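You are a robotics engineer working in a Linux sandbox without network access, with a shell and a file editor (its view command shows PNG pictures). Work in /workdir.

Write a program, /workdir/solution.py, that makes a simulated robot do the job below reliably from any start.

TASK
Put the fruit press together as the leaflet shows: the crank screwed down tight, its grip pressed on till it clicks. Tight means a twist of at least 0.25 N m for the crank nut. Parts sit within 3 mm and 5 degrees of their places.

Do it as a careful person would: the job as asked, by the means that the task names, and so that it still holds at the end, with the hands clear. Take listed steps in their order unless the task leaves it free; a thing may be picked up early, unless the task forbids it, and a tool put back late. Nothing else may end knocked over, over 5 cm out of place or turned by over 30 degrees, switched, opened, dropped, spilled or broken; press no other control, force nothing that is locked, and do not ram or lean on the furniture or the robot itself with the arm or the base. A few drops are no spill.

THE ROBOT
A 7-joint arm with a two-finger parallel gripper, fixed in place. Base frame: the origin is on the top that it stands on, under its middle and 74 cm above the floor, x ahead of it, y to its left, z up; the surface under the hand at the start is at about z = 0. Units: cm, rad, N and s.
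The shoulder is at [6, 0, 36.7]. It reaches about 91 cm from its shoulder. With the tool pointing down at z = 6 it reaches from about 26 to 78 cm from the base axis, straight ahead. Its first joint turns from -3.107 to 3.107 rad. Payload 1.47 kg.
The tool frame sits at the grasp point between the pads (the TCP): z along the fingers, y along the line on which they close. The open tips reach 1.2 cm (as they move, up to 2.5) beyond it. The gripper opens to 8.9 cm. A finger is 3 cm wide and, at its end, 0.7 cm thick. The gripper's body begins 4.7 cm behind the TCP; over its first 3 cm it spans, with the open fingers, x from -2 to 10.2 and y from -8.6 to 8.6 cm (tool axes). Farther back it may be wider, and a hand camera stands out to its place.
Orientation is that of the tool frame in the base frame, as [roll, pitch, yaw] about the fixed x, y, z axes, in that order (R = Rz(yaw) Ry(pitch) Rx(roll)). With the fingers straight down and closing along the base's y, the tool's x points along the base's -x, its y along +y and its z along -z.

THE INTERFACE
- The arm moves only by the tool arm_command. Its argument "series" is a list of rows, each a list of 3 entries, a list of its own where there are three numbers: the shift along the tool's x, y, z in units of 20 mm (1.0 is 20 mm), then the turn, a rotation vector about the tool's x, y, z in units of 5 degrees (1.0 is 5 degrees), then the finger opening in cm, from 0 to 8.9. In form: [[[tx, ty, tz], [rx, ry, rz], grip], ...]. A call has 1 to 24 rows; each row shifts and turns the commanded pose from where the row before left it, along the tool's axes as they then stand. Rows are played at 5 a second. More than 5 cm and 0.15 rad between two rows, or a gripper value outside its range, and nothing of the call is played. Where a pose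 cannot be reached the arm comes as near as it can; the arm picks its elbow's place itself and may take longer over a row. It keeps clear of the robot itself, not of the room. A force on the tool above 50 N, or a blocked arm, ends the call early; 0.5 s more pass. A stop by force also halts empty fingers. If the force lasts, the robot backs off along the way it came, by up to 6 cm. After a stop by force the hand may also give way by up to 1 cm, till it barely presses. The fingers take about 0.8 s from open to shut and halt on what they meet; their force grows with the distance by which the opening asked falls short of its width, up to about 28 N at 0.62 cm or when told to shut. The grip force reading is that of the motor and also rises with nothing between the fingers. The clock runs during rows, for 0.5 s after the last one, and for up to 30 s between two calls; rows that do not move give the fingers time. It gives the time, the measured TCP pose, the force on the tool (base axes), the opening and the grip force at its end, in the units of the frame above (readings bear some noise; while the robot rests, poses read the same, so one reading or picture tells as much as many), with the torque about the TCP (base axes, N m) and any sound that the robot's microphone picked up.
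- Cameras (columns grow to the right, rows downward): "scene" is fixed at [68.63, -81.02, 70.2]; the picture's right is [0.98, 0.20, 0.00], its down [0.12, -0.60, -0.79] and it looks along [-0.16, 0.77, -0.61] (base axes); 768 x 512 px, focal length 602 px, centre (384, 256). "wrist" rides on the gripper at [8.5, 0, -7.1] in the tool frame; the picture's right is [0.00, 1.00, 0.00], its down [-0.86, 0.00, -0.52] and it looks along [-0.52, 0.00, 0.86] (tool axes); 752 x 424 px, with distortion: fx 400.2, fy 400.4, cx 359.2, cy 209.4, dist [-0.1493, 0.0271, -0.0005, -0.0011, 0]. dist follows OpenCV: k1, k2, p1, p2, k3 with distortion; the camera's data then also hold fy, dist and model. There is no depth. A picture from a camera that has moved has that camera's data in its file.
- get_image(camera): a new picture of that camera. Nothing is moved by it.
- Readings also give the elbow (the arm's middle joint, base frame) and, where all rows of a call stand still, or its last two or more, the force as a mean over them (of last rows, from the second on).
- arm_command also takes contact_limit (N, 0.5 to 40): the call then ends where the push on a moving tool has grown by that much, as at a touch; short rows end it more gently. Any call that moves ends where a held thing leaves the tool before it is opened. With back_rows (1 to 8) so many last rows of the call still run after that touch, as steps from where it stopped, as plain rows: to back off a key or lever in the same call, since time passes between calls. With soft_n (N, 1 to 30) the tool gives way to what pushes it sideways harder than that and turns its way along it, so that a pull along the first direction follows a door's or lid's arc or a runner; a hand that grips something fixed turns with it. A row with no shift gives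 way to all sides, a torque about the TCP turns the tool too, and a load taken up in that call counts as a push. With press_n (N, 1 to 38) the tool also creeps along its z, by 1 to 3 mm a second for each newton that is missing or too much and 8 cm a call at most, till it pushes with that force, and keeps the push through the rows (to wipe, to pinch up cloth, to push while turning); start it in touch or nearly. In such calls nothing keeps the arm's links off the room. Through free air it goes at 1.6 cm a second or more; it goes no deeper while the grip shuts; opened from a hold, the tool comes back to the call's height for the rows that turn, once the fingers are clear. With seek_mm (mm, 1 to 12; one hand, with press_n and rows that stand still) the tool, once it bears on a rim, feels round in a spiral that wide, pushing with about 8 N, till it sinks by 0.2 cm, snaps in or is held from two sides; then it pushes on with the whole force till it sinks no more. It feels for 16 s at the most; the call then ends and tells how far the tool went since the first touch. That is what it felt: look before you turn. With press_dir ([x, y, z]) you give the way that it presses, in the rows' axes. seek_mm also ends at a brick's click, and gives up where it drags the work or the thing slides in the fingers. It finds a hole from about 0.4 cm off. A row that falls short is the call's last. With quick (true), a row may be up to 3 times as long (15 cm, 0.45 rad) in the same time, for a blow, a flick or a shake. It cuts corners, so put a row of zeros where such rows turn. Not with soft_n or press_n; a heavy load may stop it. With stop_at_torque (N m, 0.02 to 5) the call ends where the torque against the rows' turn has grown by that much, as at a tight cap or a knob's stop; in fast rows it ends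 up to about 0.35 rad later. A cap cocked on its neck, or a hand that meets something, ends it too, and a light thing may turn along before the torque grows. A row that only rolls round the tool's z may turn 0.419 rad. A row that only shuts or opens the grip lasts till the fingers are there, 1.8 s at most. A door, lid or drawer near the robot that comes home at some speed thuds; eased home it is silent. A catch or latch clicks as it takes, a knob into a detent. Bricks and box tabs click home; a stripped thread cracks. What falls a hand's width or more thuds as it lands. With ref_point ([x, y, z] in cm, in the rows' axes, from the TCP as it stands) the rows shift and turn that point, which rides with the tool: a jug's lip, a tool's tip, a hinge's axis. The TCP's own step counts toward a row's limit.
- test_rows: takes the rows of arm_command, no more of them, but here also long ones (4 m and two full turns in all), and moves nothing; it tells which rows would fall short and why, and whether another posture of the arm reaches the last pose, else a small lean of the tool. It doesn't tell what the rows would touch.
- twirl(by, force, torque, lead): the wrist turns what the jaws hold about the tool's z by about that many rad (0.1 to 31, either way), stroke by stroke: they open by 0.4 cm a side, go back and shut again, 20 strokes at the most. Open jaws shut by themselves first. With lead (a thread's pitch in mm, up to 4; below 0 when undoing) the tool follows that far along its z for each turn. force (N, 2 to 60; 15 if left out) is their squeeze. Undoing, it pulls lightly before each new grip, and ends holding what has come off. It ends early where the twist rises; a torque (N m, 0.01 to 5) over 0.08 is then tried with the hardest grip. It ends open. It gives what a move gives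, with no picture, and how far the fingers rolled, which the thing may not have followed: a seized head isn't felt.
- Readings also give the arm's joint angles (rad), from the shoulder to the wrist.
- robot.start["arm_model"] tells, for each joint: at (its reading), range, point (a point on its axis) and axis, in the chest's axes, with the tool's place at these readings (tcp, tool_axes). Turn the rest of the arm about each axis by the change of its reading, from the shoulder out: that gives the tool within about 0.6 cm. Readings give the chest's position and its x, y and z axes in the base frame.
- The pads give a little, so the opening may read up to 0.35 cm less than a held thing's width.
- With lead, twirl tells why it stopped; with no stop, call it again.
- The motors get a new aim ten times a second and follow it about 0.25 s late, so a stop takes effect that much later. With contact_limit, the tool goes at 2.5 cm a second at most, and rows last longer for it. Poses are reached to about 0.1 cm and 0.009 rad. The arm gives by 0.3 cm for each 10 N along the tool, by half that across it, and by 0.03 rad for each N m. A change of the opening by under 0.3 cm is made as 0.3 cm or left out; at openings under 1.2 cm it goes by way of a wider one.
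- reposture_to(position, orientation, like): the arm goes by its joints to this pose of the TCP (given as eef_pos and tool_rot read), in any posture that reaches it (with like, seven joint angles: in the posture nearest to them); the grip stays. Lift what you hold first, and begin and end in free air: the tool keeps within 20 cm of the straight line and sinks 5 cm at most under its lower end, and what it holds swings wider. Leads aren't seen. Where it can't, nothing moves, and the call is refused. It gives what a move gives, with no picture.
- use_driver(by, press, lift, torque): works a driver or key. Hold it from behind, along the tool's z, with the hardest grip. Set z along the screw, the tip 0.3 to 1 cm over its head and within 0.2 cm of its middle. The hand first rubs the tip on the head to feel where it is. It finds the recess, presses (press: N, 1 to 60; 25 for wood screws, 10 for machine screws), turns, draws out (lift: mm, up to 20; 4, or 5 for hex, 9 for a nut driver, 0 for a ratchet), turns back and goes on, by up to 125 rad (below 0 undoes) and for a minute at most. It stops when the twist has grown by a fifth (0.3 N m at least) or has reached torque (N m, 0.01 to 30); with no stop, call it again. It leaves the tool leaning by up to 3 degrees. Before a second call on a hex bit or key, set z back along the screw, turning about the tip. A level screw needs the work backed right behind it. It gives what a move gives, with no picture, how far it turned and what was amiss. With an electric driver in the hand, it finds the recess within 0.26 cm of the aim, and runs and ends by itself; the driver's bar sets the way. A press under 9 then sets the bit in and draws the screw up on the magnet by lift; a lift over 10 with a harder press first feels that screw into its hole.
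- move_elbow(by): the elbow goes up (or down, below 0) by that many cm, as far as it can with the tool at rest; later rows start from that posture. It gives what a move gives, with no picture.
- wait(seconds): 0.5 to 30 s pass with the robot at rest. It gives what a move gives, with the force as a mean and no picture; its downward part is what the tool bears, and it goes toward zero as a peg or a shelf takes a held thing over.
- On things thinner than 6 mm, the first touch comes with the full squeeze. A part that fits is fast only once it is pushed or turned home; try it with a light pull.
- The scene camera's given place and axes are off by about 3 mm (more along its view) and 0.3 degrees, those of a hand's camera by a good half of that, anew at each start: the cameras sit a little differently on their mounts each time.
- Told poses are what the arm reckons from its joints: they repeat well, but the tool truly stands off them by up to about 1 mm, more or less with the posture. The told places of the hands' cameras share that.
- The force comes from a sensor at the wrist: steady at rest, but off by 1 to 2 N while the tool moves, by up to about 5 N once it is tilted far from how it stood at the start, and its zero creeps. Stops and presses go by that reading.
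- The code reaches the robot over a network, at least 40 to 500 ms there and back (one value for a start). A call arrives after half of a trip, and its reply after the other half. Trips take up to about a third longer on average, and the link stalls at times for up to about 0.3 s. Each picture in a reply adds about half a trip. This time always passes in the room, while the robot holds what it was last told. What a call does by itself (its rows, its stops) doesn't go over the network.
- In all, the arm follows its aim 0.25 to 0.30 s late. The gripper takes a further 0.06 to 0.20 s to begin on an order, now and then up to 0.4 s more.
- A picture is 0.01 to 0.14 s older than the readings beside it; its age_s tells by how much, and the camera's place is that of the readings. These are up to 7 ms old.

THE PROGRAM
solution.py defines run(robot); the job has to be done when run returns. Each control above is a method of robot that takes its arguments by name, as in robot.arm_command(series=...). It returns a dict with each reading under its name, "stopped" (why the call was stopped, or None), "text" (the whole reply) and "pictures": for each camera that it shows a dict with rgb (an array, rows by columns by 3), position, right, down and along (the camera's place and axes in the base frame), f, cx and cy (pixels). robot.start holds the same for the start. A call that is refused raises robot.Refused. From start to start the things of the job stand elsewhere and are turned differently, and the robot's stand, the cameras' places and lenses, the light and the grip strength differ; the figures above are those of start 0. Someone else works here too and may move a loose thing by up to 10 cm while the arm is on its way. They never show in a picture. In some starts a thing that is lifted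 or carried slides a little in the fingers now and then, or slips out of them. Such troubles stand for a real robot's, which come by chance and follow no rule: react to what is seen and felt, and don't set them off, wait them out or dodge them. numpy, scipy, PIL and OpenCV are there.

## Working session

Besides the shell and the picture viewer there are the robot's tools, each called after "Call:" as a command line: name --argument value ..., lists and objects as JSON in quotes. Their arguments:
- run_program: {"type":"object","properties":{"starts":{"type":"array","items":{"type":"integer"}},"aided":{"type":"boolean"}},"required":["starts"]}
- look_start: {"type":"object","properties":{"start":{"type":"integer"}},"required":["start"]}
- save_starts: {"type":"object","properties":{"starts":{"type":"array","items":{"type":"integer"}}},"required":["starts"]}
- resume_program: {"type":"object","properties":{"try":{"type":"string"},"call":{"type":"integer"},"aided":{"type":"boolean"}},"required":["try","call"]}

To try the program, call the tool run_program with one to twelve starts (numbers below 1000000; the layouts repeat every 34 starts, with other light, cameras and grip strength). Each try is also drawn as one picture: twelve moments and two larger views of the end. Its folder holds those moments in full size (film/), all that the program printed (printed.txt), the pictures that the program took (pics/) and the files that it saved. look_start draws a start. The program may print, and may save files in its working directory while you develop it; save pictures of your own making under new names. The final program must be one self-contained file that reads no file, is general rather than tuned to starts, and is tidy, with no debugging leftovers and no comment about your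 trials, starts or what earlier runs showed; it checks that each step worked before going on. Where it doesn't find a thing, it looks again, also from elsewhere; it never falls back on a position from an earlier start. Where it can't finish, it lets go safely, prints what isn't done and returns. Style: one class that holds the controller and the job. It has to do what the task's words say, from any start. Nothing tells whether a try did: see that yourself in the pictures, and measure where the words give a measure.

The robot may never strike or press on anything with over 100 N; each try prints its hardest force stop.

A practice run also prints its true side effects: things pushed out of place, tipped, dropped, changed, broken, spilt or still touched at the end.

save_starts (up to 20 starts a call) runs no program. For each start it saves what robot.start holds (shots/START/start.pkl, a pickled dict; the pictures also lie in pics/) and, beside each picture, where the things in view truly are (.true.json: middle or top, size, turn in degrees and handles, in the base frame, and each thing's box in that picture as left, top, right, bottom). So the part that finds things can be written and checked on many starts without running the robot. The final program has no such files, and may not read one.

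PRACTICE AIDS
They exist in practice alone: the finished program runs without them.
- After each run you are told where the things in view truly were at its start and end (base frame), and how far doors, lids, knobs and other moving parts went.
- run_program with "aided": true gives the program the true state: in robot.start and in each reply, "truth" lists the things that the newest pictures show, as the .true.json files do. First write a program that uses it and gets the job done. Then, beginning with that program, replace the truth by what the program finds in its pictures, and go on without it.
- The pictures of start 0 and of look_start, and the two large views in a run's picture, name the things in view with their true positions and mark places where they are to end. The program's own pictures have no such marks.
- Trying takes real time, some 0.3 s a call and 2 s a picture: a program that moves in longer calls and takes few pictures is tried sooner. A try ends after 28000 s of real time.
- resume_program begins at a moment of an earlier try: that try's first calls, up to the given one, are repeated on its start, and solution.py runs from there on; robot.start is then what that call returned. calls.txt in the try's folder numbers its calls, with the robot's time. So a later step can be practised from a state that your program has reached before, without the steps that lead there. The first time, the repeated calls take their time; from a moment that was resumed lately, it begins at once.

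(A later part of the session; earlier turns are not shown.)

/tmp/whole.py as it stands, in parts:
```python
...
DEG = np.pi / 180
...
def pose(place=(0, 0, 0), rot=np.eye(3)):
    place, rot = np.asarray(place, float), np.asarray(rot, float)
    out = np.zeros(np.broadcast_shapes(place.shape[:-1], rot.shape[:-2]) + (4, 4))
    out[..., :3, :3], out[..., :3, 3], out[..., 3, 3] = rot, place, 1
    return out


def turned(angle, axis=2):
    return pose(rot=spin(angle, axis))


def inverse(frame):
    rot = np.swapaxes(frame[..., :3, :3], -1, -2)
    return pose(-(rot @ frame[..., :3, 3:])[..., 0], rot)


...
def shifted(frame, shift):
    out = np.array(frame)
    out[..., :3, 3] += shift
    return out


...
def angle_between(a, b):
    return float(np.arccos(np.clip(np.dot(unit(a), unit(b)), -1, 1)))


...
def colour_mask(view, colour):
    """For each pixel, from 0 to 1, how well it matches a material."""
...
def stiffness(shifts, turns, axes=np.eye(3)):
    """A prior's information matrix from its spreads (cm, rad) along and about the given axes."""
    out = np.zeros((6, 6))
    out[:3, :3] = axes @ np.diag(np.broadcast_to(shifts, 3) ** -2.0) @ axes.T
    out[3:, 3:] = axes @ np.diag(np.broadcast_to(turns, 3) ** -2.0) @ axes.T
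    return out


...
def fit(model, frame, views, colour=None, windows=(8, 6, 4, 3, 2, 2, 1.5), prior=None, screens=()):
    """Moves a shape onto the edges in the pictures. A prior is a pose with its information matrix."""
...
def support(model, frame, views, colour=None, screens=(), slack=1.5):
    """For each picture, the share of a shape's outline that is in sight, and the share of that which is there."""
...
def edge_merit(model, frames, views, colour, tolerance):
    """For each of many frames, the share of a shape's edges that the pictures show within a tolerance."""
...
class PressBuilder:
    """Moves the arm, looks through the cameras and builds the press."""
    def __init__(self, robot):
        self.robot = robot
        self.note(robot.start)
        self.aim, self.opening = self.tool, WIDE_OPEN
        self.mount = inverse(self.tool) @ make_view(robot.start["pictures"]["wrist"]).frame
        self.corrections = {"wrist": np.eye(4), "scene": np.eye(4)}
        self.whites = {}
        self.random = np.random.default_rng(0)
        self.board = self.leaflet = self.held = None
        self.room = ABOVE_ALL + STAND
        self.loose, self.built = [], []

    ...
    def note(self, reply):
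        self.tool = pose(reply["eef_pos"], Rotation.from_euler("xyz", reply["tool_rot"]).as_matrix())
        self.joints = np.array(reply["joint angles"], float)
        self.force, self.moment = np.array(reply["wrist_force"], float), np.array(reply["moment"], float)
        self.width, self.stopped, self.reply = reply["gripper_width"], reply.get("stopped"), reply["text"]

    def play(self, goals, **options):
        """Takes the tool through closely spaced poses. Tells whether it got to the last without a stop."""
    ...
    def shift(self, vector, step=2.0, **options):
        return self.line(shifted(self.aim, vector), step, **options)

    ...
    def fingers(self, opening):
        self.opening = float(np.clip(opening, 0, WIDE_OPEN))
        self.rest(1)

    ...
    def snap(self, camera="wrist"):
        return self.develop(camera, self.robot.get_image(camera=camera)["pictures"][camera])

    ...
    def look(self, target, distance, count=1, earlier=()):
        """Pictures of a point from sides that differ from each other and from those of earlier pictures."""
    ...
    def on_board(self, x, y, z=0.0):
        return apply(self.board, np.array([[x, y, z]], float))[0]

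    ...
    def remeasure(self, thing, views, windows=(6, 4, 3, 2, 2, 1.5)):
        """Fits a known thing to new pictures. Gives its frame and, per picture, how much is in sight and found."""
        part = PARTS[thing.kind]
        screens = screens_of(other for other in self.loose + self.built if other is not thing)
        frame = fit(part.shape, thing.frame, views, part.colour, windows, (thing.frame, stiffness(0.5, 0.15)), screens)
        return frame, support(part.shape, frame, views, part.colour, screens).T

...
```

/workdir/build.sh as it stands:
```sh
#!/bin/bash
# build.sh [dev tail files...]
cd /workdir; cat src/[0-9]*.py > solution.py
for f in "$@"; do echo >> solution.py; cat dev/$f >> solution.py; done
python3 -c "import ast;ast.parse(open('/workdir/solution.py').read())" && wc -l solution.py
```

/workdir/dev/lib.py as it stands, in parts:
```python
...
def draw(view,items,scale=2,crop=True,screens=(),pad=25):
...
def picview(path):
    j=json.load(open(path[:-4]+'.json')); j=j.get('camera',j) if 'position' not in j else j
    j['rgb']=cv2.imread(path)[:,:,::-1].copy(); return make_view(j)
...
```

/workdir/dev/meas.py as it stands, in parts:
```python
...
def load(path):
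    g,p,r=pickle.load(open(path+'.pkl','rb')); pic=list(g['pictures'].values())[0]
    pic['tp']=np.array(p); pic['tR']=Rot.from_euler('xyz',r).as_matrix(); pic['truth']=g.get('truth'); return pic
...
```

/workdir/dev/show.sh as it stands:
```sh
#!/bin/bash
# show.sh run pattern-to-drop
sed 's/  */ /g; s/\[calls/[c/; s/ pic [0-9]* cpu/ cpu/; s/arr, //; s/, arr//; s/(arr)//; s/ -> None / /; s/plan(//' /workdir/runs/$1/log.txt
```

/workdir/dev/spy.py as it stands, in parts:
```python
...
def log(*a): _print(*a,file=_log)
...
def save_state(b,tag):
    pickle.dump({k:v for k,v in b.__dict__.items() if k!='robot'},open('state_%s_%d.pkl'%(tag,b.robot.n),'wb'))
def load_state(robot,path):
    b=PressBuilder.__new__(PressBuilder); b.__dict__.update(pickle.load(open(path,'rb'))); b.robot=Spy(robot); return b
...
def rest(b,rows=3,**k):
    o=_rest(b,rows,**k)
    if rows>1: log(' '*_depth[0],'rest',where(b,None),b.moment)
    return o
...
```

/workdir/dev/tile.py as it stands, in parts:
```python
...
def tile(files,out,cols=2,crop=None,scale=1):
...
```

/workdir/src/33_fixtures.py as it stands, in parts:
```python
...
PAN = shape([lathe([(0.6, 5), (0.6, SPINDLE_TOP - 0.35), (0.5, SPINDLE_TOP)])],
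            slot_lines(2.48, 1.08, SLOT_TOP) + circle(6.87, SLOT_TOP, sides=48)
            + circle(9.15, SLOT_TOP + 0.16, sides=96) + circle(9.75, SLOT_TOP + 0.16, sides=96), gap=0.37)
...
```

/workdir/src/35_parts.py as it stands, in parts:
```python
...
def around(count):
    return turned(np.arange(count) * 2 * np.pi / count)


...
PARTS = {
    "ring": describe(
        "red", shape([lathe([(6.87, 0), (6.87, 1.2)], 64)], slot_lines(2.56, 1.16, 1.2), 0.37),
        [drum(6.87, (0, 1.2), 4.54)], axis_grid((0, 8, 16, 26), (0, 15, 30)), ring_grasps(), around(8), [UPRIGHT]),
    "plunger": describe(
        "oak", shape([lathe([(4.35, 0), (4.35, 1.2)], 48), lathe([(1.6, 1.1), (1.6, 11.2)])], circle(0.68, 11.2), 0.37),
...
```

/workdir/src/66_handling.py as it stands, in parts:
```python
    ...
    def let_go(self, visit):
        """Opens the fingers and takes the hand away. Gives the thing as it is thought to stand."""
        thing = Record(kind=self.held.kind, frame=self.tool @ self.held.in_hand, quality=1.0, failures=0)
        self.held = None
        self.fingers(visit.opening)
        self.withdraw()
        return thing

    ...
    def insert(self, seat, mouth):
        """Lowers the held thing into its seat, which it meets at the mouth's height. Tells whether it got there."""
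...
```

View /workdir/start0/pics/000_scene.png

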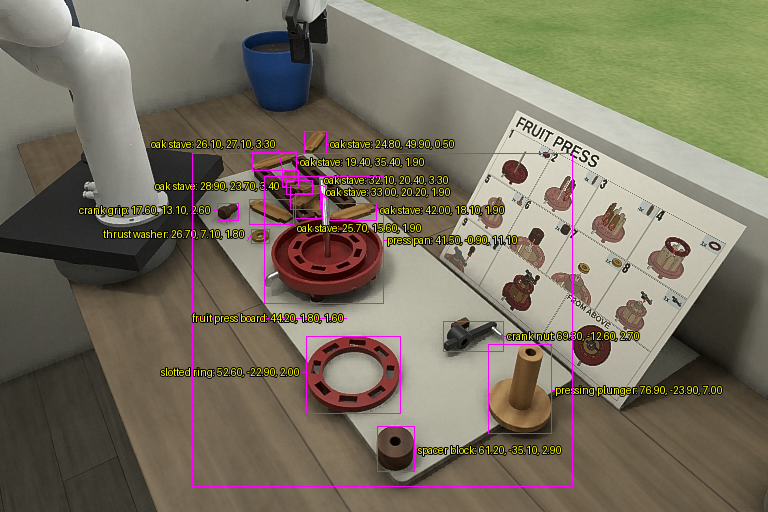

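```bash
cd /workdir && dev/show.sh 014_start5 | tail -42 | cut -c1-220; ls runs/014_start5 runs/014_start5/pics | tail -30; tail -5 runs/014_start5/calls.txt | cut -c1-300
```

```text
 measure_held() -> True [c 151-151 cpu 0] q0.90 w4.77 moved [ 0.01 -0. -0. ] [0.04 0.13 0.09]
bring_over(5.65) -> visit(tilt 14 open 7.1) [c 146-151 cpu 0] 
 rest at [ 0.04 0. 21.16] F [-0.1 -0.3 -0.3] [ 0.04 -0.03 0.01]
 sink(4.05, 3.00, 0.10) [c 154-154 cpu 0] at [ 0.05 0.01 20.03] F [ 0.2 -0.2 -0.1]
 sink(0.80, 7.00, 0.40) [c 155-155 cpu 0] at [ 0.06 0.03 16.81] F [-0.2 -0.2 -0.2]
 sink(-0.35, 7.00, 0.12) [c 156-156 cpu 0] at [ 0.05 0.06 15.82] F [-1. 0.7 3. ]
insert(4.85) -> True [c 152-156 cpu 0] at [ 0.05 0.06 15.82] F [-1. 0.7 3. ]
let_go(visit(tilt 14 open 7.1)) -> spacer[ 0.05 0.06 17.32] t0 q1.00 [c 157-158 cpu 0] 
 seated True 2 [0. 0.04 0.16] [-0.53 -1.66 -1.37] q0.86
TOP spacer 18.973635164694358 spacer[ 0.11 0.03 17.47] t2 q0.86
 REFUSED 170 reposture_to {'position': array([ 16.01, -18.06, 22.74]), 'like': array([-1.39, -0.87, 0.28, 2.99, 0.32, 1.09, 0.72]), 'orientation': array([ 3.14, 0.1 , -2.09])} it found no way there; nothing moved
inspect([ 19.89 -11.29 1.82], 12, 25, 2) -> [2] [c 165-172 cpu 0] 
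plan_transfer(washer[-23.81 -10.04 1.83] t3 q0.88) -> washer g1 w3.4 c1.2 tilt 3/0 open 5.6/5.6) [c 173-172 cpu 1] 
 measure_held() -> True [c 187-187 cpu 0] q0.87 w3.36 moved [-0.12 -0.01 0.2 ] [-0.39 4.38 0.05]
take(washer g1 w3.4 c1.2 tilt 3/0 open 5.6/5.6), [2]) -> True [c 173-187 cpu 1] 
 REFUSED 188 reposture_to {'position': array([ 56.51, -29.07, 33.06]), 'like': array([-1.56, 0.13, 1.11, 2.25, 0.95, 0.09, -1.72]), 'orientation': array([ 2.65, -0.66, 0.48])} it found no way there; nothing moved
 REFUSED 189 reposture_to {'position': array([ 44.95, -29.29, 32.49]), 'like': array([-1.08, -0.16, 0.4 , 2.33, 0.28, 0.63, -1.23]), 'orientation': array([ 2.89, -0.26, 0.39])} it found no way there; nothing moved
 measure_held() -> True [c 192-192 cpu 0] q0.77 w3.36 moved [-0.03 -0.01 0.03] [-0.12 -0.24 0.03]
 measure_held() -> True [c 195-195 cpu 0] q0.77 w3.36 moved [-0.01 0. 0.01] [-0.06 -0.09 0.01]
bring_over(2.63) -> visit(tilt 4 open 5.7) [c 188-195 cpu 1] 
 rest at [ 0.04 0.01 21.18] F [ 0.3 -0.2 -0.1] [0.02 0.03 0. ]
 sink(1.03, 3.00, 0.10) [c 198-198 cpu 0] at [-0.04 -0.01 20.51] F [ 0.1 -0.2 -0.3]
 sink(0.24, 7.00, 0.12) [c 199-199 cpu 0] at [-0.02 0.02 19.25] F [ 0. -0.7 -0.3]
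 sink(-0.35, 8.00, 0.12) [c 200-200 cpu 0] at [ 0.02 0.06 18.87] F [-1.9 1.9 5.5]
insert(1.83) -> True [c 196-200 cpu 0] at [ 0.02 0.06 18.87] F [-1.9 1.9 5.5]
let_go(visit(tilt 4 open 5.7)) -> washer[ 0.02 0.06 19.27] t0 q1.00 [c 201-202 cpu 0] 
 seated False 2 [0.02 0. 0.04] [ 0.26 -1.48 -0.06] q0.46
TOP washer 19.70905629746612 washer[ 0.02 0.05 19.31] t1 q0.46
inspect([ 37.44 -58.65 2.68], 12, 25, 3) -> [3] [c 209-220 cpu 0] 
plan_transfer(nut[23.68 7.51 2.72] t88 q0.66) -> nut g40 w1.0 c4.9 tilt 4/90 open 3.2/3.2) [c 221-220 cpu 1] 
 measure_held() -> True [c 232-232 cpu 0] q0.73 w1.09 moved [-0.03 -0.04 0.03] [ 0.3 -0.34 -0.17]
take(nut g40 w1.0 c4.9 tilt 4/90 open 3.2/3.2), [3]) -> True [c 221-232 cpu 0] 
 measure_held() -> True [c 235-235 cpu 0] q0.57 w1.09 moved [0. 0.02 0.05] [-0.46 -0.78 -0.03]
 measure_held() -> True [c 238-238 cpu 0] q0.60 w1.09 moved [ 0.07 -0.01 0.23] [ 0.6 -2.07 -0.1 ]
bring_over(1.89) -> visit(tilt 90 open 3.5) [c 233-238 cpu 1] 
 rest at [ 0.02 -0.04 21.13] F [ 0.3 0.5 -2.3] [ 0.01 0. -0.07]
 sink(0.29, 3.00, 0.10) [c 241-241 cpu 0] at [-0.01 -0.03 20.83] F [ 0. 1.6 -1.3]
 sink(-0.18, 7.00, 0.12) [c 242-242 cpu 0] at [-0. -0.01 20.82] F [0.4 0.6 0.2]
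 call 243 arm_command {'press_n': 6, 'seek_mm': 4} F [-4. 4.3 3. ] M [ 0.01 -0.04 -0.2 ] w 1.09 | None | ['the tool went since the first touch: [0.29, 0.05, -0.02]']
 rest at [ 0.01 0.04 20.81] F [-4. 4.3 3. ] [ 0.01 -0.04 -0.2 ]
 sink(-0.20, 8.00, 0.12) [c 244-244 cpu 0] at [ 0.03 0.05 20.81] F [-2. 2.2 2.1]
insert(1.09) -> False [c 239-244 cpu 0] at [ 0.03 0.05 20.81] F [-2. 2.2 2.1]
217_wrist.json
217_wrist.png
225_wrist.json
225_wrist.png
233_wrist.json
233_wrist.png
236_wrist.json
236_wrist.png
246_wrist.json
246_wrist.png
250_wrist.json
250_wrist.png
252_wrist.json
252_wrist.png
257_wrist.json
257_wrist.png
263_wrist.json
263_wrist.png
268_wrist.json
268_wrist.png
276_wrist.json
276_wrist.png
279_wrist.json
279_wrist.png
282_wrist.json
282_wrist.png
290_wrist.json
290_wrist.png
291_scene.json
291_scene.png
242 446.0 s arm_command
243 463.6 s arm_command
244 465.3 s arm_command
245 465.6 s get_image
246 466.3 s get_image
```

```bash
cd /workdir && python3 -c "
import cv2,numpy as np
a=cv2.imread('runs/014_start5/pics/290_wrist.png'); b=cv2.imread('runs/014_start5/pics/291_scene.png')
o=np.zeros((424+512,768,3),np.uint8); o[:424,:752]=a; o[424:]=b; cv2.imwrite('dev/a.png',o)"; cat dev/e2.py; cat dev/tile.py; ls runs/014_start5
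```

```text
def run(robot):
    b=load_state(robot,'/workdir/runs/010_start0/state_survey_53.pkl'); b.note(robot.start); b.aim=b.tool
    T=b.tool
    def show(tag): d=difference(b.tool,T); a=difference(b.aim,T); log(tag,'aim',a[:3],(a[3:]*1000).round(1),'got',d[:3],(d[3:]*1000).round(1),b.force)
    for k in list(range(1,9))+list(range(7,-3,-1)):
        b.play([shifted(T,[0.03*k,0,0])]); show('x')
    for k in range(1,8):
        b.play([nudged(T,np.array([0,0,0,0.003*k,0,0]))]); show('rx')
    r=np.random.default_rng(0)
    for k in range(8):
        b.line(nudged(T,r.normal(0,1,6)*[.5,.5,.5,.02,.02,.02])); d=difference(b.tool,b.aim); log('rand',d[:3],(d[3:]*1000).round(1),b.force)
        b.rest(2); d=difference(b.tool,b.aim); log('rest',d[:3],(d[3:]*1000).round(1),b.force)
import cv2,numpy as np,sys
def tile(files,out,cols=2,crop=None,scale=1):
    ims=[]
    for f in files:
        im=cv2.imread(f) if isinstance(f,str) else f
        if crop: im=im[crop[1]:crop[3],crop[0]:crop[2]]
        if scale!=1: im=cv2.resize(im,None,fx=scale,fy=scale,interpolation=cv2.INTER_CUBIC if scale>1 else cv2.INTER_AREA)
        ims.append(im)
    h=max(i.shape[0] for i in ims); w=max(i.shape[1] for i in ims)
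    ims=[np.pad(i,((0,h-i.shape[0]),(0,w-i.shape[1]),(0,0))) for i in ims]
    while len(ims)%cols: ims.append(np.zeros_like(ims[0]))
    cv2.imwrite(out,np.vstack([np.hstack(ims[i:i+cols]) for i in range(0,len(ims),cols)]))
calls.txt
film
film.png
log.txt
pics
printed.txt
solution.py
state_nut_on_244.pkl
state_over_nut_238.pkl
state_over_plunger_80.pkl
state_over_spacer_151.pkl
state_over_washer_195.pkl
state_plunger_125.pkl
state_spacer_164.pkl
state_survey_55.pkl
state_washer_208.pkl
```

View /workdir/dev/a.png

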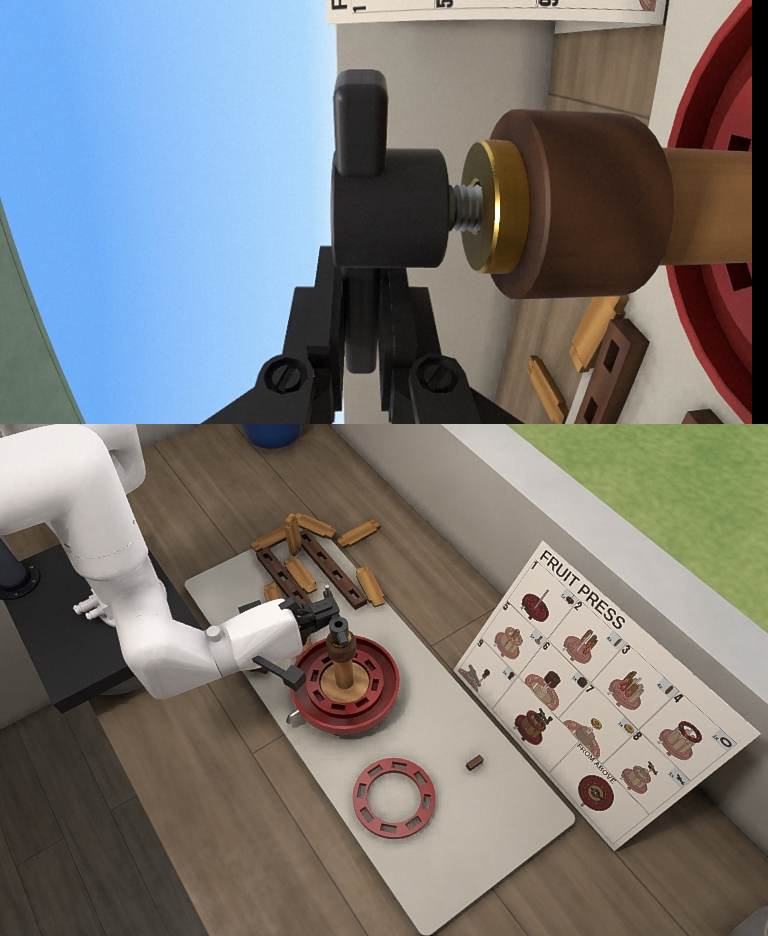

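```bash
cd /workdir && cat > dev/e2.py <<'E'
def run(robot):
    b=load_state(robot,'/workdir/runs/014_start5/state_nut_on_244.pkl'); b.note(robot.start); b.aim=b.tool
    def st(tag):
        f=inverse(b.board)@b.tool@b.held.in_hand
        log(tag,b.robot.n,f[:3,3],'yaw %.1f tilt %.1f'%(np.arctan2(f[1,0],f[0,0])/DEG,angle_between(f[:3,2],Z)/DEG),'F',b.force,'M',b.moment,'w',b.width,b.stopped,b.joints)
    b.rest(); st('start')
    axis=b.board
    def turn(a,dz=0):
        b.play([shifted(axis@turned(a*k/6)@inverse(axis)@b.aim,dz*k/6*Z) for k in range(1,7)]); b.rest(); st('turn %.2f'%a)
    b.shift(0.3*Z,0.1); b.rest(); st('up'); b.shift(-0.35*Z,0.1); b.rest(); st('down')
    for k in range(3): turn(-0.3,-0.01)
    b.shift(0.3*Z,0.1); b.rest(); st('up'); b.shift(-0.3*Z,0.1); b.rest(); st('down')
    b.snap()
    v=Record(opening=3.5); y=b.let_go(v); b.snap()
    vs=b.look(b.on_board(0,0,22),22,2)
    fr,(sh,fo)=b.remeasure(y,vs); y.frame=fr; f=inverse(b.board)@fr
    log('nut',f[:3,3],'yaw %.1f tilt %.1f'%(np.arctan2(f[1,0],f[0,0])/DEG,angle_between(f[:3,2],Z)/DEG),sh,fo)
    b.nut=y; save_state(b,'released')
E
./build.sh spy.py e2.py
```

```text
1782 solution.py
```

Call:
resume_program --try "014_start5" --call 244

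```text
start 5: the program ran to its end; ended at 501 s after 30 calls; force stops 0; side effects: none; picture: runs/015_start5/film.png
truly, at the start (base frame, cm): oak stave middle [40.2, 0.2, 6.7], turned 25.0 degrees; oak stave middle [29.8, -9.7, 1.9], turned 168.0 degrees; oak stave middle [37.6, -5.9, 1.9], turned 178.0 degrees; oak stave middle [28.5, -22.3, 1.9], turned 155.0 degrees; oak stave middle [54.9, -2.2, 0.5], turned 93.0 degrees; oak stave middle [38.3, 6.3, 1.9], turned -89.0 degrees; oak stave middle [47.2, 4.4, 1.9], turned -156.0 degrees; oak stave middle [47.8, -16.8, 1.9], turned 167.0 degrees; slotted ring middle [25.5, -56.5, 2.0], turned -90.0 degrees; pressing plunger middle [44.1, -72.0, 7.0], turned -90.0 degrees; spacer block middle [20.1, -68.0, 2.9], turned 17.0 degrees; thrust washer middle [19.9, -11.2, 1.8], turned 1.0 degrees; crank nut middle [37.5, -58.6, 2.7], turned 97.0 degrees; crank grip middle [19.2, -21.0, 2.6], turned -124.0 degrees; press pan middle [28.7, -35.0, 11.1], turned -90.0 degrees; fruit press board middle [32.5, -35.0, 1.6], turned -90.0 degrees
truly, at the end (base frame, cm): oak stave middle [40.3, 0.2, 6.7], turned 25.0 degrees; oak stave middle [29.9, -9.7, 1.9], turned 168.0 degrees; oak stave middle [37.7, -5.9, 1.9], turned 178.0 degrees; oak stave middle [28.8, -20.0, 1.9], turned 153.0 degrees; oak stave middle [38.4, 6.3, 1.9], turned -89.0 degrees; oak stave middle [47.9, -16.8, 1.9], turned 167.0 degrees; slotted ring middle [25.5, -56.5, 2.0], turned -90.0 degrees; pressing plunger middle [32.1, -33.9, 10.4], turned -64.0 degrees; spacer block middle [32.1, -34.0, 17.5], turned 24.0 degrees; thrust washer middle [32.1, -33.9, 19.4], turned 61.0 degrees; crank nut middle [32.6,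 -35.7, 23.0], turned -73.0 degrees; crank grip middle [19.2, -21.0, 2.6], turned -124.0 degrees; press pan middle [30.8, -33.8, 11.1], turned -93.0 degrees; fruit press board middle [32.6, -35.0, 1.6], turned -90.0 degrees
```

```bash
cd /workdir && cat runs/015_start5/log.txt | cut -c1-260; cat runs/015_start5/printed.txt | tail; ls runs/015_start5/pics
```

```text
 rest at [ 0.02 -0.01 20.82] F [ 0.6 -0.1 -0.2] [-0.04 -0.12 -0.01]
start 1 [ 0.02 -0.01 20.82] yaw 164.3 tilt 0.4 F [ 0.6 -0.1 -0.2] M [-0.04 -0.12 -0.01] w 1.09 None [-1.4   0.33 -0.22  2.66  1.67  1.62 -1.41]
 rest at [ 0.03 -0.03 21.07] F [ 0.4  0.4 -2.5] [ 0.02 -0.03 -0.06]
up 3 [ 0.03 -0.03 21.07] yaw 164.3 tilt 0.2 F [ 0.4  0.4 -2.5] M [ 0.02 -0.03 -0.06] w 1.09 None [-1.39  0.31 -0.22  2.67  1.67  1.62 -1.4 ]
 rest at [ 0.02 -0.01 20.83] F [ 0.8 -0.4  1.9] [ 0.03 -0.06  0.02]
down 5 [ 0.02 -0.01 20.83] yaw 164.3 tilt 0.5 F [ 0.8 -0.4  1.9] M [ 0.03 -0.06  0.02] w 1.09 None [-1.4   0.33 -0.22  2.66  1.67  1.62 -1.41]
 rest at [ 0.02 -0.   20.82] F [-0.2  1.1  3.3] [-0.15 -0.2   0.01]
turn -0.30 7 [ 0.02 -0.   20.82] yaw 147.3 tilt 0.5 F [-0.2  1.1  3.3] M [-0.15 -0.2   0.01] w 1.09 None [-1.33  0.22 -0.15  2.87  2.08  1.57 -1.51]
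 rest at [-0.01 -0.03 20.82] F [1.3 1.7 3.1] [-0.15 -0.17 -0.05]
turn -0.30 9 [-0.01 -0.03 20.82] yaw 130.2 tilt 0.6 F [1.3 1.7 3.1] M [-0.15 -0.17 -0.05] w 1.09 None [-1.21  0.16  0.03  3.    2.68  1.59 -1.59]
 rest at [-0.02 -0.03 20.8 ] F [2.3 2.  0.3] [-0.1  -0.06 -0.03]
turn -0.30 11 [-0.02 -0.03 20.8 ] yaw 119.1 tilt 0.6 F [2.3 2.  0.3] M [-0.1  -0.06 -0.03] w 1.09 None [-1.74  0.23  0.75  3.02  3.05  1.6  -1.73]
 rest at [-0.02 -0.03 20.79] F [2.1 2.1 0.3] [-0.1  -0.07 -0.01]
up 13 [-0.02 -0.03 20.79] yaw 119.1 tilt 0.5 F [2.1 2.1 0.3] M [-0.1  -0.07 -0.01] w 1.09 None [-1.74  0.23  0.75  3.02  3.05  1.6  -1.73]
 rest at [-0.01 -0.02 20.8 ] F [0.4 4.2 6.5] [-0.08 -0.08 -0.08]
down 15 [-0.01 -0.02 20.8 ] yaw 119.0 tilt 0.8 F [0.4 4.2 6.5] M [-0.08 -0.08 -0.08] w 1.09 None [-1.74  0.24  0.75  3.02  3.05  1.61 -1.74]
let_go(rec) -> nut[-0.93  1.59 23.01] t1 q1.00 [calls 17-18 pic 1 cpu 0] 
nut [-0.13  0.2  20.66] yaw 119.3 tilt 2.7 [1. 1.] [0.06 0.03]
302_wrist.json
302_wrist.png
305_wrist.json
305_wrist.png
313_wrist.json
313_wrist.png
317_wrist.json
317_wrist.png
```

```bash
cd /workdir && python3 -c "
import sys; sys.path.insert(0,'dev')
from tile import tile
import glob
tile(sorted(glob.glob('runs/015_start5/pics/*.png')),'dev/a.png',2,scale=.8)"
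```

```text
(no output)
```

View /workdir/dev/a.png

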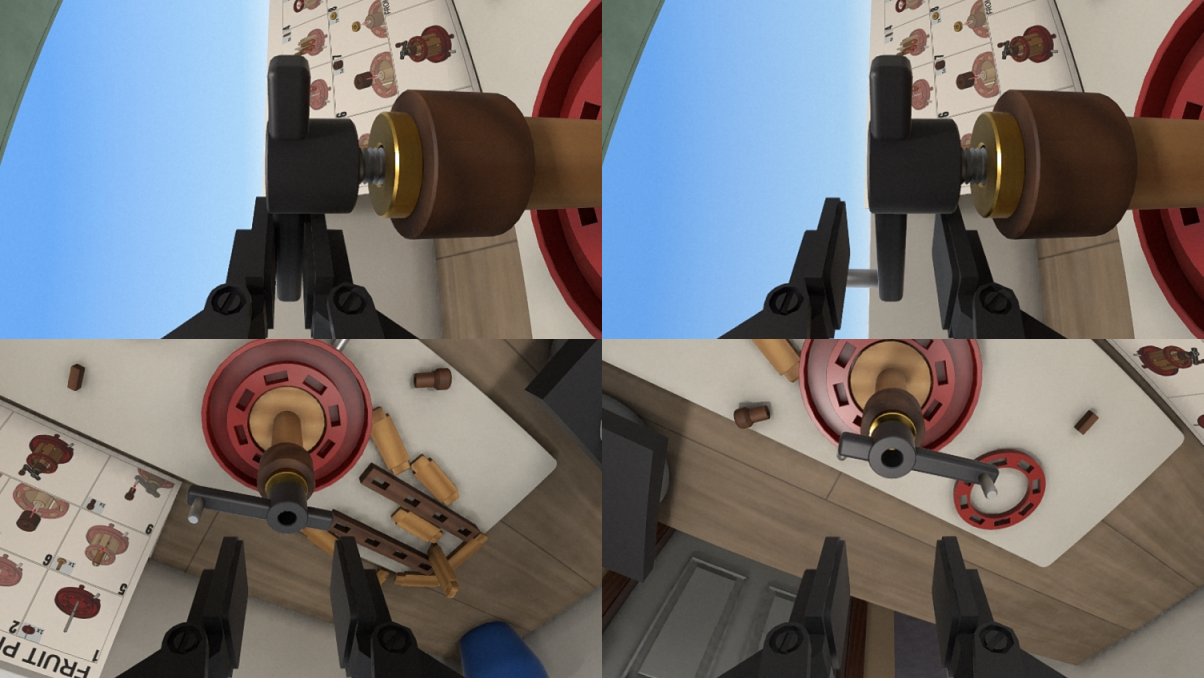

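```bash
cd /workdir && tail -32 runs/015_start5/calls.txt | tr '\n' ';'; ls runs/015_start5; cat > dev/e2.py <<'E'
def nutyaw(b,views):
    part=PARTS['nut']
    frames=b.board@pose((0,0,20.7))@around(180)
    fr=frames[edge_merit(part.shape,frames,views,part.colour,0.25).argmax()]
    fr=fit(part.shape,fr,views,part.colour,(6,4,3,2,2,1.5),(fr,stiffness(np.array([.1,.1,1.]),np.array([.02,.02,.3]))))
    f=inverse(b.board)@fr
    log('nut',b.robot.n,b.robot.clock,f[:3,3],'yaw %.1f tilt %.1f'%(np.arctan2(f[1,0],f[0,0])/DEG,angle_between(f[:3,2],Z)/DEG),support(part.shape,fr,views,part.colour).ravel())
    return fr
def run(robot):
    b=load_state(robot,'/workdir/runs/015_start5/state_released_30.pkl'); b.note(robot.start); b.aim=b.tool
    for k in range(6):
        nutyaw(b,[b.snap()]); b.robot.wait(seconds=4)
E
./build.sh spy.py e2.py
```

```text
243 450.8 s arm_command;244 452.5 s arm_command;245 454.0 s arm_command;246 455.8 s arm_command;247 457.3 s arm_command;248 459.0 s arm_command;249 460.5 s arm_command;250 462.6 s arm_command;251 464.2 s arm_command;252 466.3 s arm_command;253 467.9 s arm_command;254 470.0 s arm_command;255 471.5 s arm_command;256 473.2 s arm_command;257 474.7 s arm_command;258 476.4 s arm_command;259 477.9 s arm_command;260 478.4 s get_image;261 481.0 s arm_command;262 482.1 s arm_command;263 482.4 s get_image;264 483.8 s arm_command;265 485.8 s reposture_to;266 487.7 s reposture_to;267 489.7 s reposture_to;268 491.5 s reposture_to;269 493.2 s reposture_to;270 493.6 s get_image;271 496.0 s reposture_to;272 498.1 s reposture_to;273 500.3 s reposture_to;274 500.9 s get_image;calls.txt
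film
film.png
log.txt
pics
printed.txt
solution.py
state_released_30.pkl
1776 solution.py
```

Call:
resume_program --try "015_start5" --call 274

```text
start 5: the program ran to its end; ended at 535 s after 12 calls; force stops 0; side effects: none; picture: runs/016_start5/film.png
truly, at the start (base frame, cm): oak stave middle [40.2, 0.2, 6.7], turned 25.0 degrees; oak stave middle [29.8, -9.7, 1.9], turned 168.0 degrees; oak stave middle [37.6, -5.9, 1.9], turned 178.0 degrees; oak stave middle [28.5, -22.3, 1.9], turned 155.0 degrees; oak stave middle [54.9, -2.2, 0.5], turned 93.0 degrees; oak stave middle [38.3, 6.3, 1.9], turned -89.0 degrees; oak stave middle [47.2, 4.4, 1.9], turned -156.0 degrees; oak stave middle [47.8, -16.8, 1.9], turned 167.0 degrees; slotted ring middle [25.5, -56.5, 2.0], turned -90.0 degrees; pressing plunger middle [44.1, -72.0, 7.0], turned -90.0 degrees; spacer block middle [20.1, -68.0, 2.9], turned 17.0 degrees; thrust washer middle [19.9, -11.2, 1.8], turned 1.0 degrees; crank nut middle [37.5, -58.6, 2.7], turned 97.0 degrees; crank grip middle [19.2, -21.0, 2.6], turned -124.0 degrees; press pan middle [28.7, -35.0, 11.1], turned -90.0 degrees; fruit press board middle [32.5, -35.0, 1.6], turned -90.0 degrees
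truly, at the end (base frame, cm): oak stave middle [40.3, 0.2, 6.7], turned 25.0 degrees; oak stave middle [29.9, -9.7, 1.9], turned 168.0 degrees; oak stave middle [37.7, -5.9, 1.9], turned 178.0 degrees; oak stave middle [28.8, -20.0, 1.9], turned 153.0 degrees; oak stave middle [38.4, 6.3, 1.9], turned -89.0 degrees; oak stave middle [47.9, -16.8, 1.9], turned 167.0 degrees; slotted ring middle [25.5, -56.5, 2.0], turned -90.0 degrees; pressing plunger middle [32.1, -33.9, 10.4], turned -64.0 degrees; spacer block middle [32.1, -34.0, 17.5], turned 24.0 degrees; thrust washer middle [32.1, -33.9, 19.4], turned 61.0 degrees; crank nut middle [32.6, -35.7, 23.0], turned -73.0 degrees; crank grip middle [19.2, -21.0, 2.6], turned -124.0 degrees; press pan middle [30.8, -33.8, 11.1], turned -93.0 degrees; fruit press board middle [32.6, -35.0, 1.6], turned -90.0 degrees
```

```bash
cd /workdir && cat runs/016_start5/log.txt | cut -c1-260; cat runs/016_start5/printed.txt | tail
```

```text
nut 1 0 [-0.01  0.14 20.64] yaw 37.6 tilt 1.1 [1.   0.18]
nut 3 506.7 [-0.02  0.13 20.65] yaw 37.5 tilt 1.1 [1.   0.18]
nut 5 512.4 [-0.03  0.11 20.62] yaw 36.9 tilt 1.1 [1.   0.15]
nut 7 517.9 [-0.    0.13 20.6 ] yaw 38.8 tilt 0.8 [1.   0.19]
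nut 9 523.5 [-0.01  0.11 20.61] yaw 36.6 tilt 0.9 [1.   0.13]
nut 11 529.2 [-0.03  0.14 20.67] yaw 36.9 tilt 1.1 [1.   0.16]
```

```bash
cd /workdir && cat > dev/t12.py <<'E'
exec(open('/workdir/dev/lib.py').read())
D=pickle.load(open('runs/015_start5/state_released_30.pkl','rb'))
board=D['board']; print(board, D['whites'])
part=PARTS['nut']; ims=[]
for f in ('runs/015_start5/pics/313_wrist.png','runs/015_start5/pics/317_wrist.png'):
    v=picview(f); v.frame=v.frame@D['corrections']['wrist']; v.white=D['whites']['wrist']
    frames=board@pose((0,0,20.7))@around(180)
    m=edge_merit(part.shape,frames,[v],part.colour,0.25); print(m.argmax()*2,m.max())
    m2=edge_merit(part.shape,frames,[v],None,0.25); print(m2.argmax()*2,m2.max())
    fr=frames[m2.argmax()]
    im=draw(v,[(part.shape,fr)],3,pad=40); ims.append(im)
    mk=colour_mask(v,'iron'); v2=Record(**v.__dict__); v2.rgb=np.repeat((mk*255).astype(np.uint8)[...,None],3,2); ims.append(draw(v2,[(part.shape,fr)],3,pad=40))
tile(ims,'dev/a.png',2)
E
python3 dev/t12.py
```

```text
[[  0.002   1.      0.     29.938]
 [ -1.      0.002   0.    -35.016]
 [  0.      0.      1.     -0.   ]
 [  0.      0.      0.      1.   ]] {'wrist': array([0.716, 0.688, 0.636], dtype=float32), 'scene': array([0.7  , 0.668, 0.62 ], dtype=float32)}
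40 0.273720751168244
178 0.5185944533949268
42 0.23549229728537271
4 0.3963621002480027
```

View /workdir/dev/a.png

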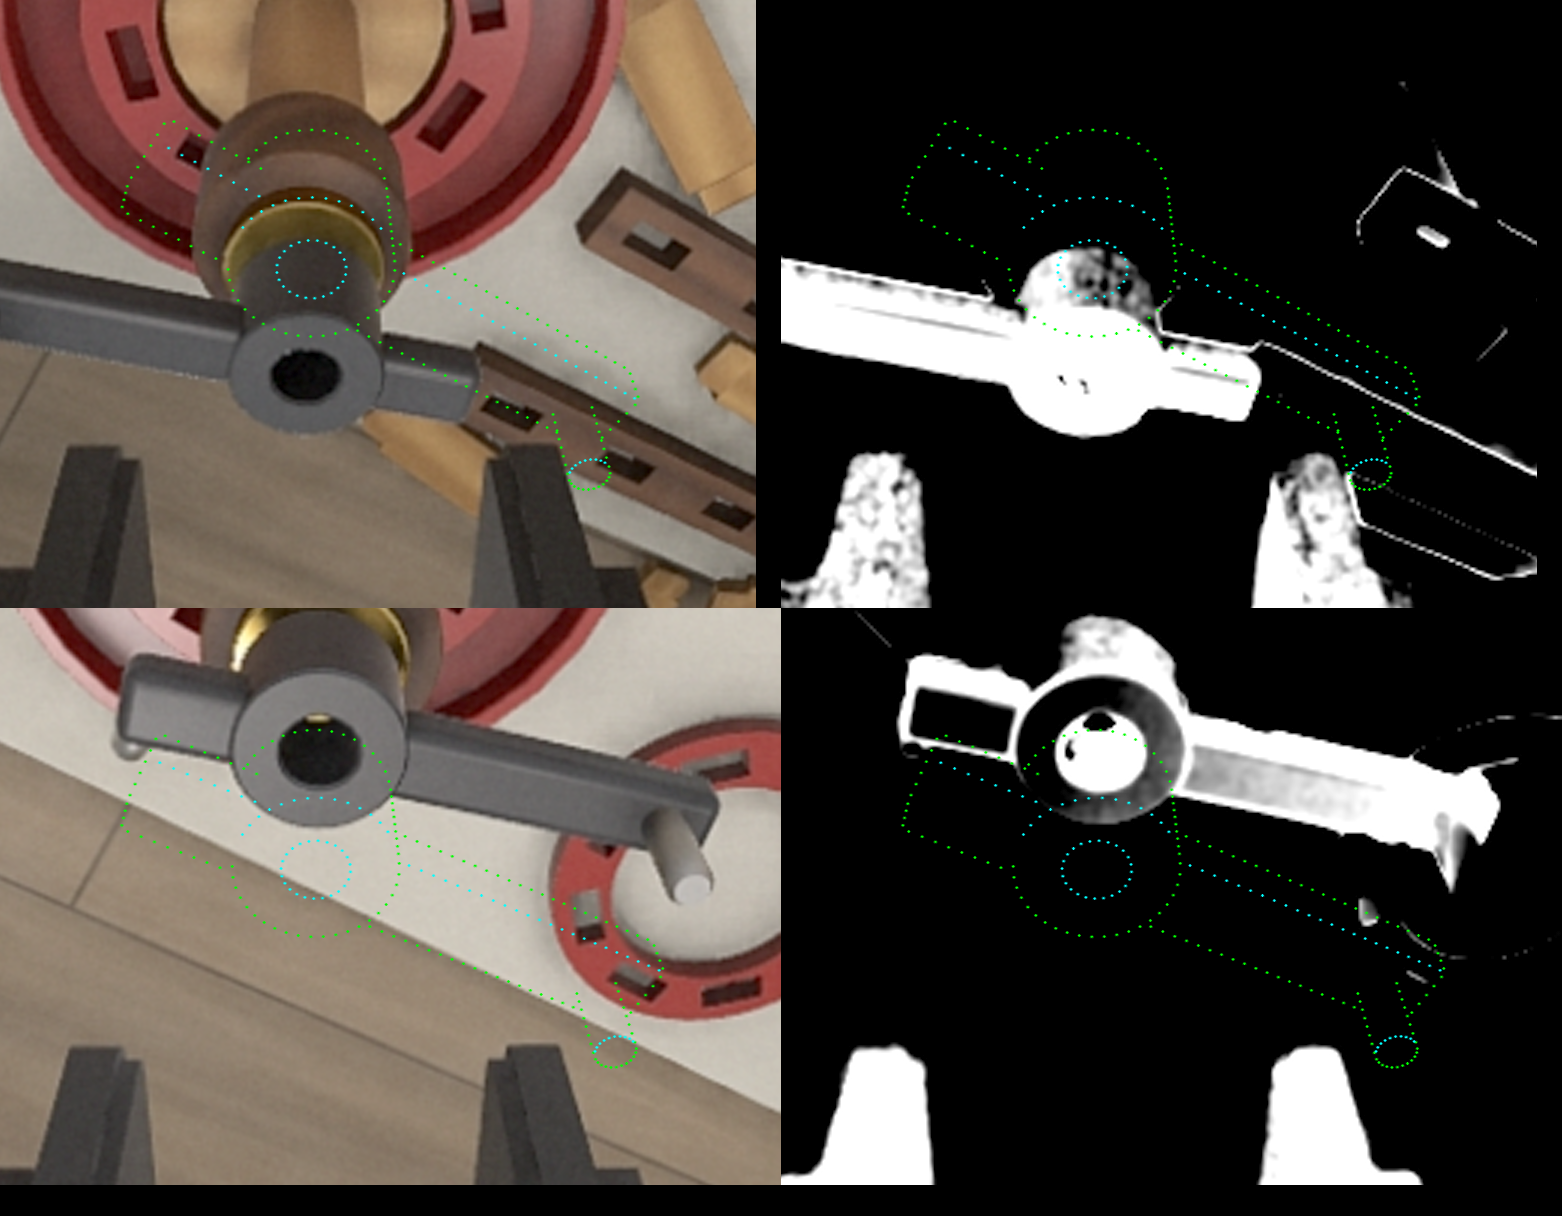

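```bash
cd /workdir && cat > dev/t12.py <<'E'
exec(open('/workdir/dev/lib.py').read())
D=pickle.load(open('runs/015_start5/state_released_30.pkl','rb'))
board=D['board']; ims=[]
for f in ('runs/014_start5/pics/290_wrist.png','runs/015_start5/pics/302_wrist.png','runs/015_start5/pics/305_wrist.png','runs/015_start5/pics/313_wrist.png'):
    v=picview(f); v.frame=v.frame@D['corrections']['wrist']; v.white=D['whites']['wrist']
    print(f,(inverse(board)@v.frame)[:3,3])
    ims.append(draw(v,[(PARTS['spacer'].shape,board@pose((0,0,16))),(PARTS['washer'].shape,board@pose((0,0,19))),(PAN,board)],1,crop=False))
tile(ims,'dev/a.png',2)
E
python3 dev/t12.py; ls runs/015_start5/film
```

```text
runs/014_start5/pics/290_wrist.png [ 3.491 -9.35  22.708]
runs/015_start5/pics/302_wrist.png [-3.715 -9.353 22.769]
runs/015_start5/pics/305_wrist.png [-3.715 -9.353 22.769]
runs/015_start5/pics/313_wrist.png [  5.956 -10.157  40.898]
00_0s.png
01_25s.png
02_51s.png
03_85s.png
04_115s.png
05_145s.png
06_171s.png
07_213s.png
08_268s.png
09_335s.png
10_416s.png
11_501s.png
```

View /workdir/dev/a.png

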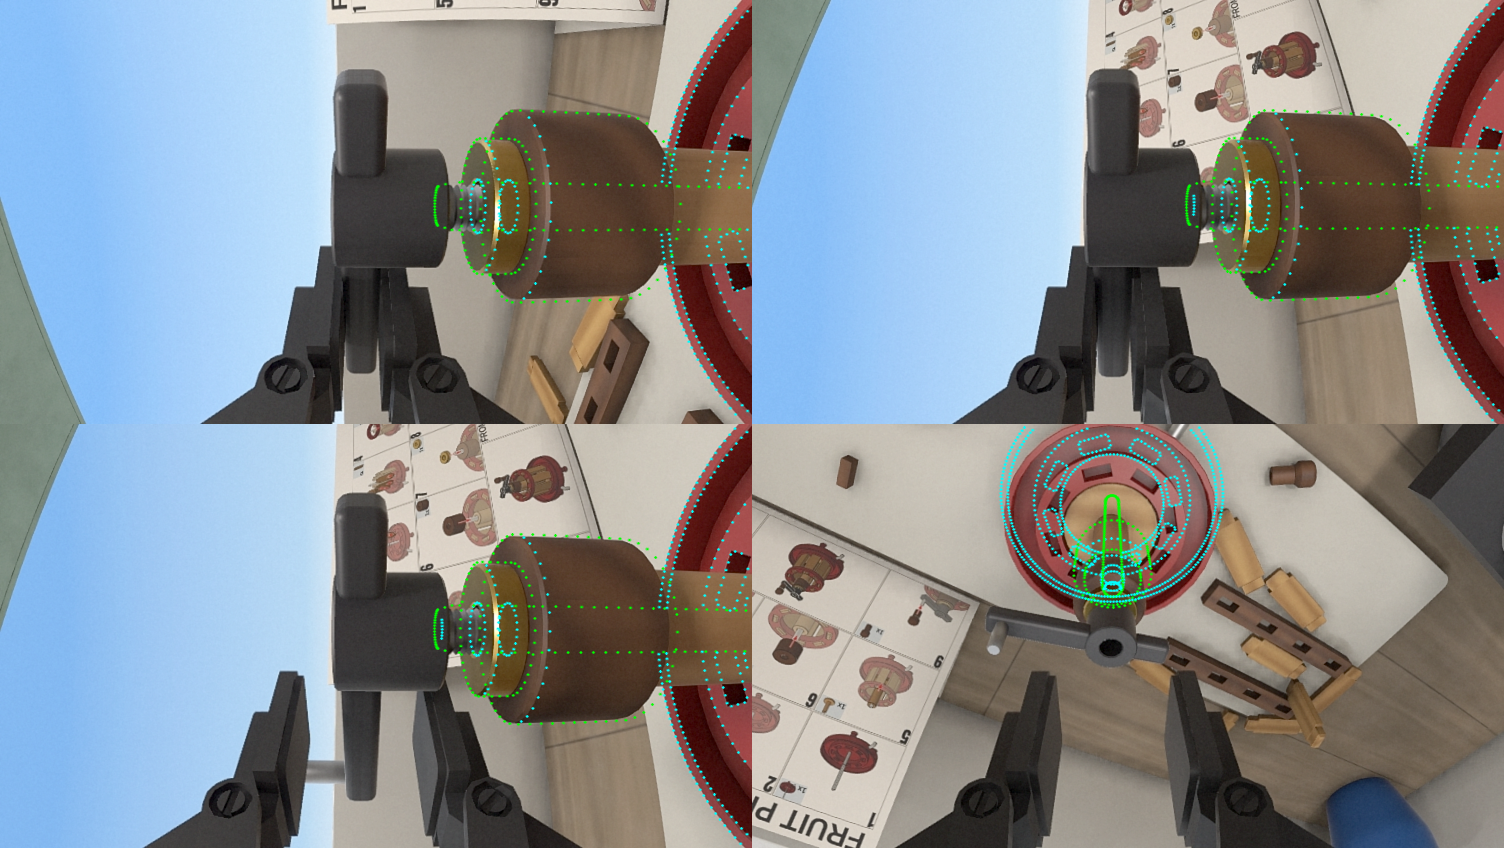

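```bash
cd /workdir && cat > dev/e2.py <<'E'
def run(robot):
    b=load_state(robot,'/workdir/runs/014_start5/state_nut_on_244.pkl'); b.note(robot.start); b.aim=b.tool
    def st(tag):
        f=inverse(b.board)@b.tool@b.held.in_hand
        log(tag,b.robot.n,f[:3,3],'yaw %.1f tilt %.1f'%(np.arctan2(f[1,0],f[0,0])/DEG,angle_between(f[:3,2],Z)/DEG),'F',b.force,'M',b.moment,'w',b.width,b.stopped)
    PressBuilder.rest=_rest
    axis=b.board
    def turn(a,dz=0):
        b.play([shifted(axis@turned(a*k/6)@inverse(axis)@b.aim,dz*k/6*Z) for k in range(1,7)])
    b.shift(0.6*Z,0.1); turn(.4); turn(.4); b.rest(); st('air')
    b.shift(-0.65*Z,0.1); b.rest(); st('down')
    for k in range(7):
        b.shift(0.3*Z,0.1); b.rest(); st('  up'); b.shift(-0.3*Z,0.1)
        turn(-0.1); b.rest(); st('turn')
    for k in range(7):
        b.shift(0.3*Z,0.1); b.rest(); st('  up'); b.shift(-0.3*Z,0.1)
        turn(0.12); b.rest(); st('back')
    b.shift(0.6*Z,0.1); b.rest(); st('air');  b.shift(-0.6*Z,0.1); b.rest(); st('down')
    b.snap(); b.fingers(2.0); b.snap(); b.robot.wait(seconds=3); b.snap()
E
./build.sh spy.py e2.py
```

```text
1783 solution.py
```

Call:
resume_program --try "014_start5" --call 244

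```text
start 5: the program ran to its end; ended at 600 s after 85 calls; force stops 0; side effects: none; picture: runs/017_start5/film.png
truly, at the start (base frame, cm): oak stave middle [40.2, 0.2, 6.7], turned 25.0 degrees; oak stave middle [29.8, -9.7, 1.9], turned 168.0 degrees; oak stave middle [37.6, -5.9, 1.9], turned 178.0 degrees; oak stave middle [28.5, -22.3, 1.9], turned 155.0 degrees; oak stave middle [54.9, -2.2, 0.5], turned 93.0 degrees; oak stave middle [38.3, 6.3, 1.9], turned -89.0 degrees; oak stave middle [47.2, 4.4, 1.9], turned -156.0 degrees; oak stave middle [47.8, -16.8, 1.9], turned 167.0 degrees; slotted ring middle [25.5, -56.5, 2.0], turned -90.0 degrees; pressing plunger middle [44.1, -72.0, 7.0], turned -90.0 degrees; spacer block middle [20.1, -68.0, 2.9], turned 17.0 degrees; thrust washer middle [19.9, -11.2, 1.8], turned 1.0 degrees; crank nut middle [37.5, -58.6, 2.7], turned 97.0 degrees; crank grip middle [19.2, -21.0, 2.6], turned -124.0 degrees; press pan middle [28.7, -35.0, 11.1], turned -90.0 degrees; fruit press board middle [32.5, -35.0, 1.6], turned -90.0 degrees
truly, at the end (base frame, cm): oak stave middle [40.2, 0.2, 6.7], turned 25.0 degrees; oak stave middle [29.8, -9.7, 1.9], turned 168.0 degrees; oak stave middle [37.6, -5.9, 1.9], turned 178.0 degrees; oak stave middle [28.5, -22.3, 1.9], turned 155.0 degrees; oak stave middle [54.9, -2.2, 0.5], turned 93.0 degrees; oak stave middle [38.3, 6.3, 1.9], turned -89.0 degrees; oak stave middle [47.2, 4.4, 1.9], turned -156.0 degrees; oak stave middle [47.8, -16.8, 1.9], turned 167.0 degrees; slotted ring middle [25.5, -56.5, 2.0], turned -90.0 degrees; pressing plunger middle [30.0, -35.0, 10.4], turned -58.0 degrees; spacer block middle [30.1, -35.1,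 17.5], turned 50.0 degrees; thrust washer middle [30.1, -35.0, 19.4], turned 59.0 degrees; crank nut middle [28.7, -33.7, 23.0], turned 134.0 degrees; crank grip middle [19.2, -21.0, 2.6], turned -124.0 degrees; press pan middle [28.7, -35.0, 11.1], turned -90.0 degrees; fruit press board middle [32.5, -35.0, 1.6], turned -90.0 degrees
```

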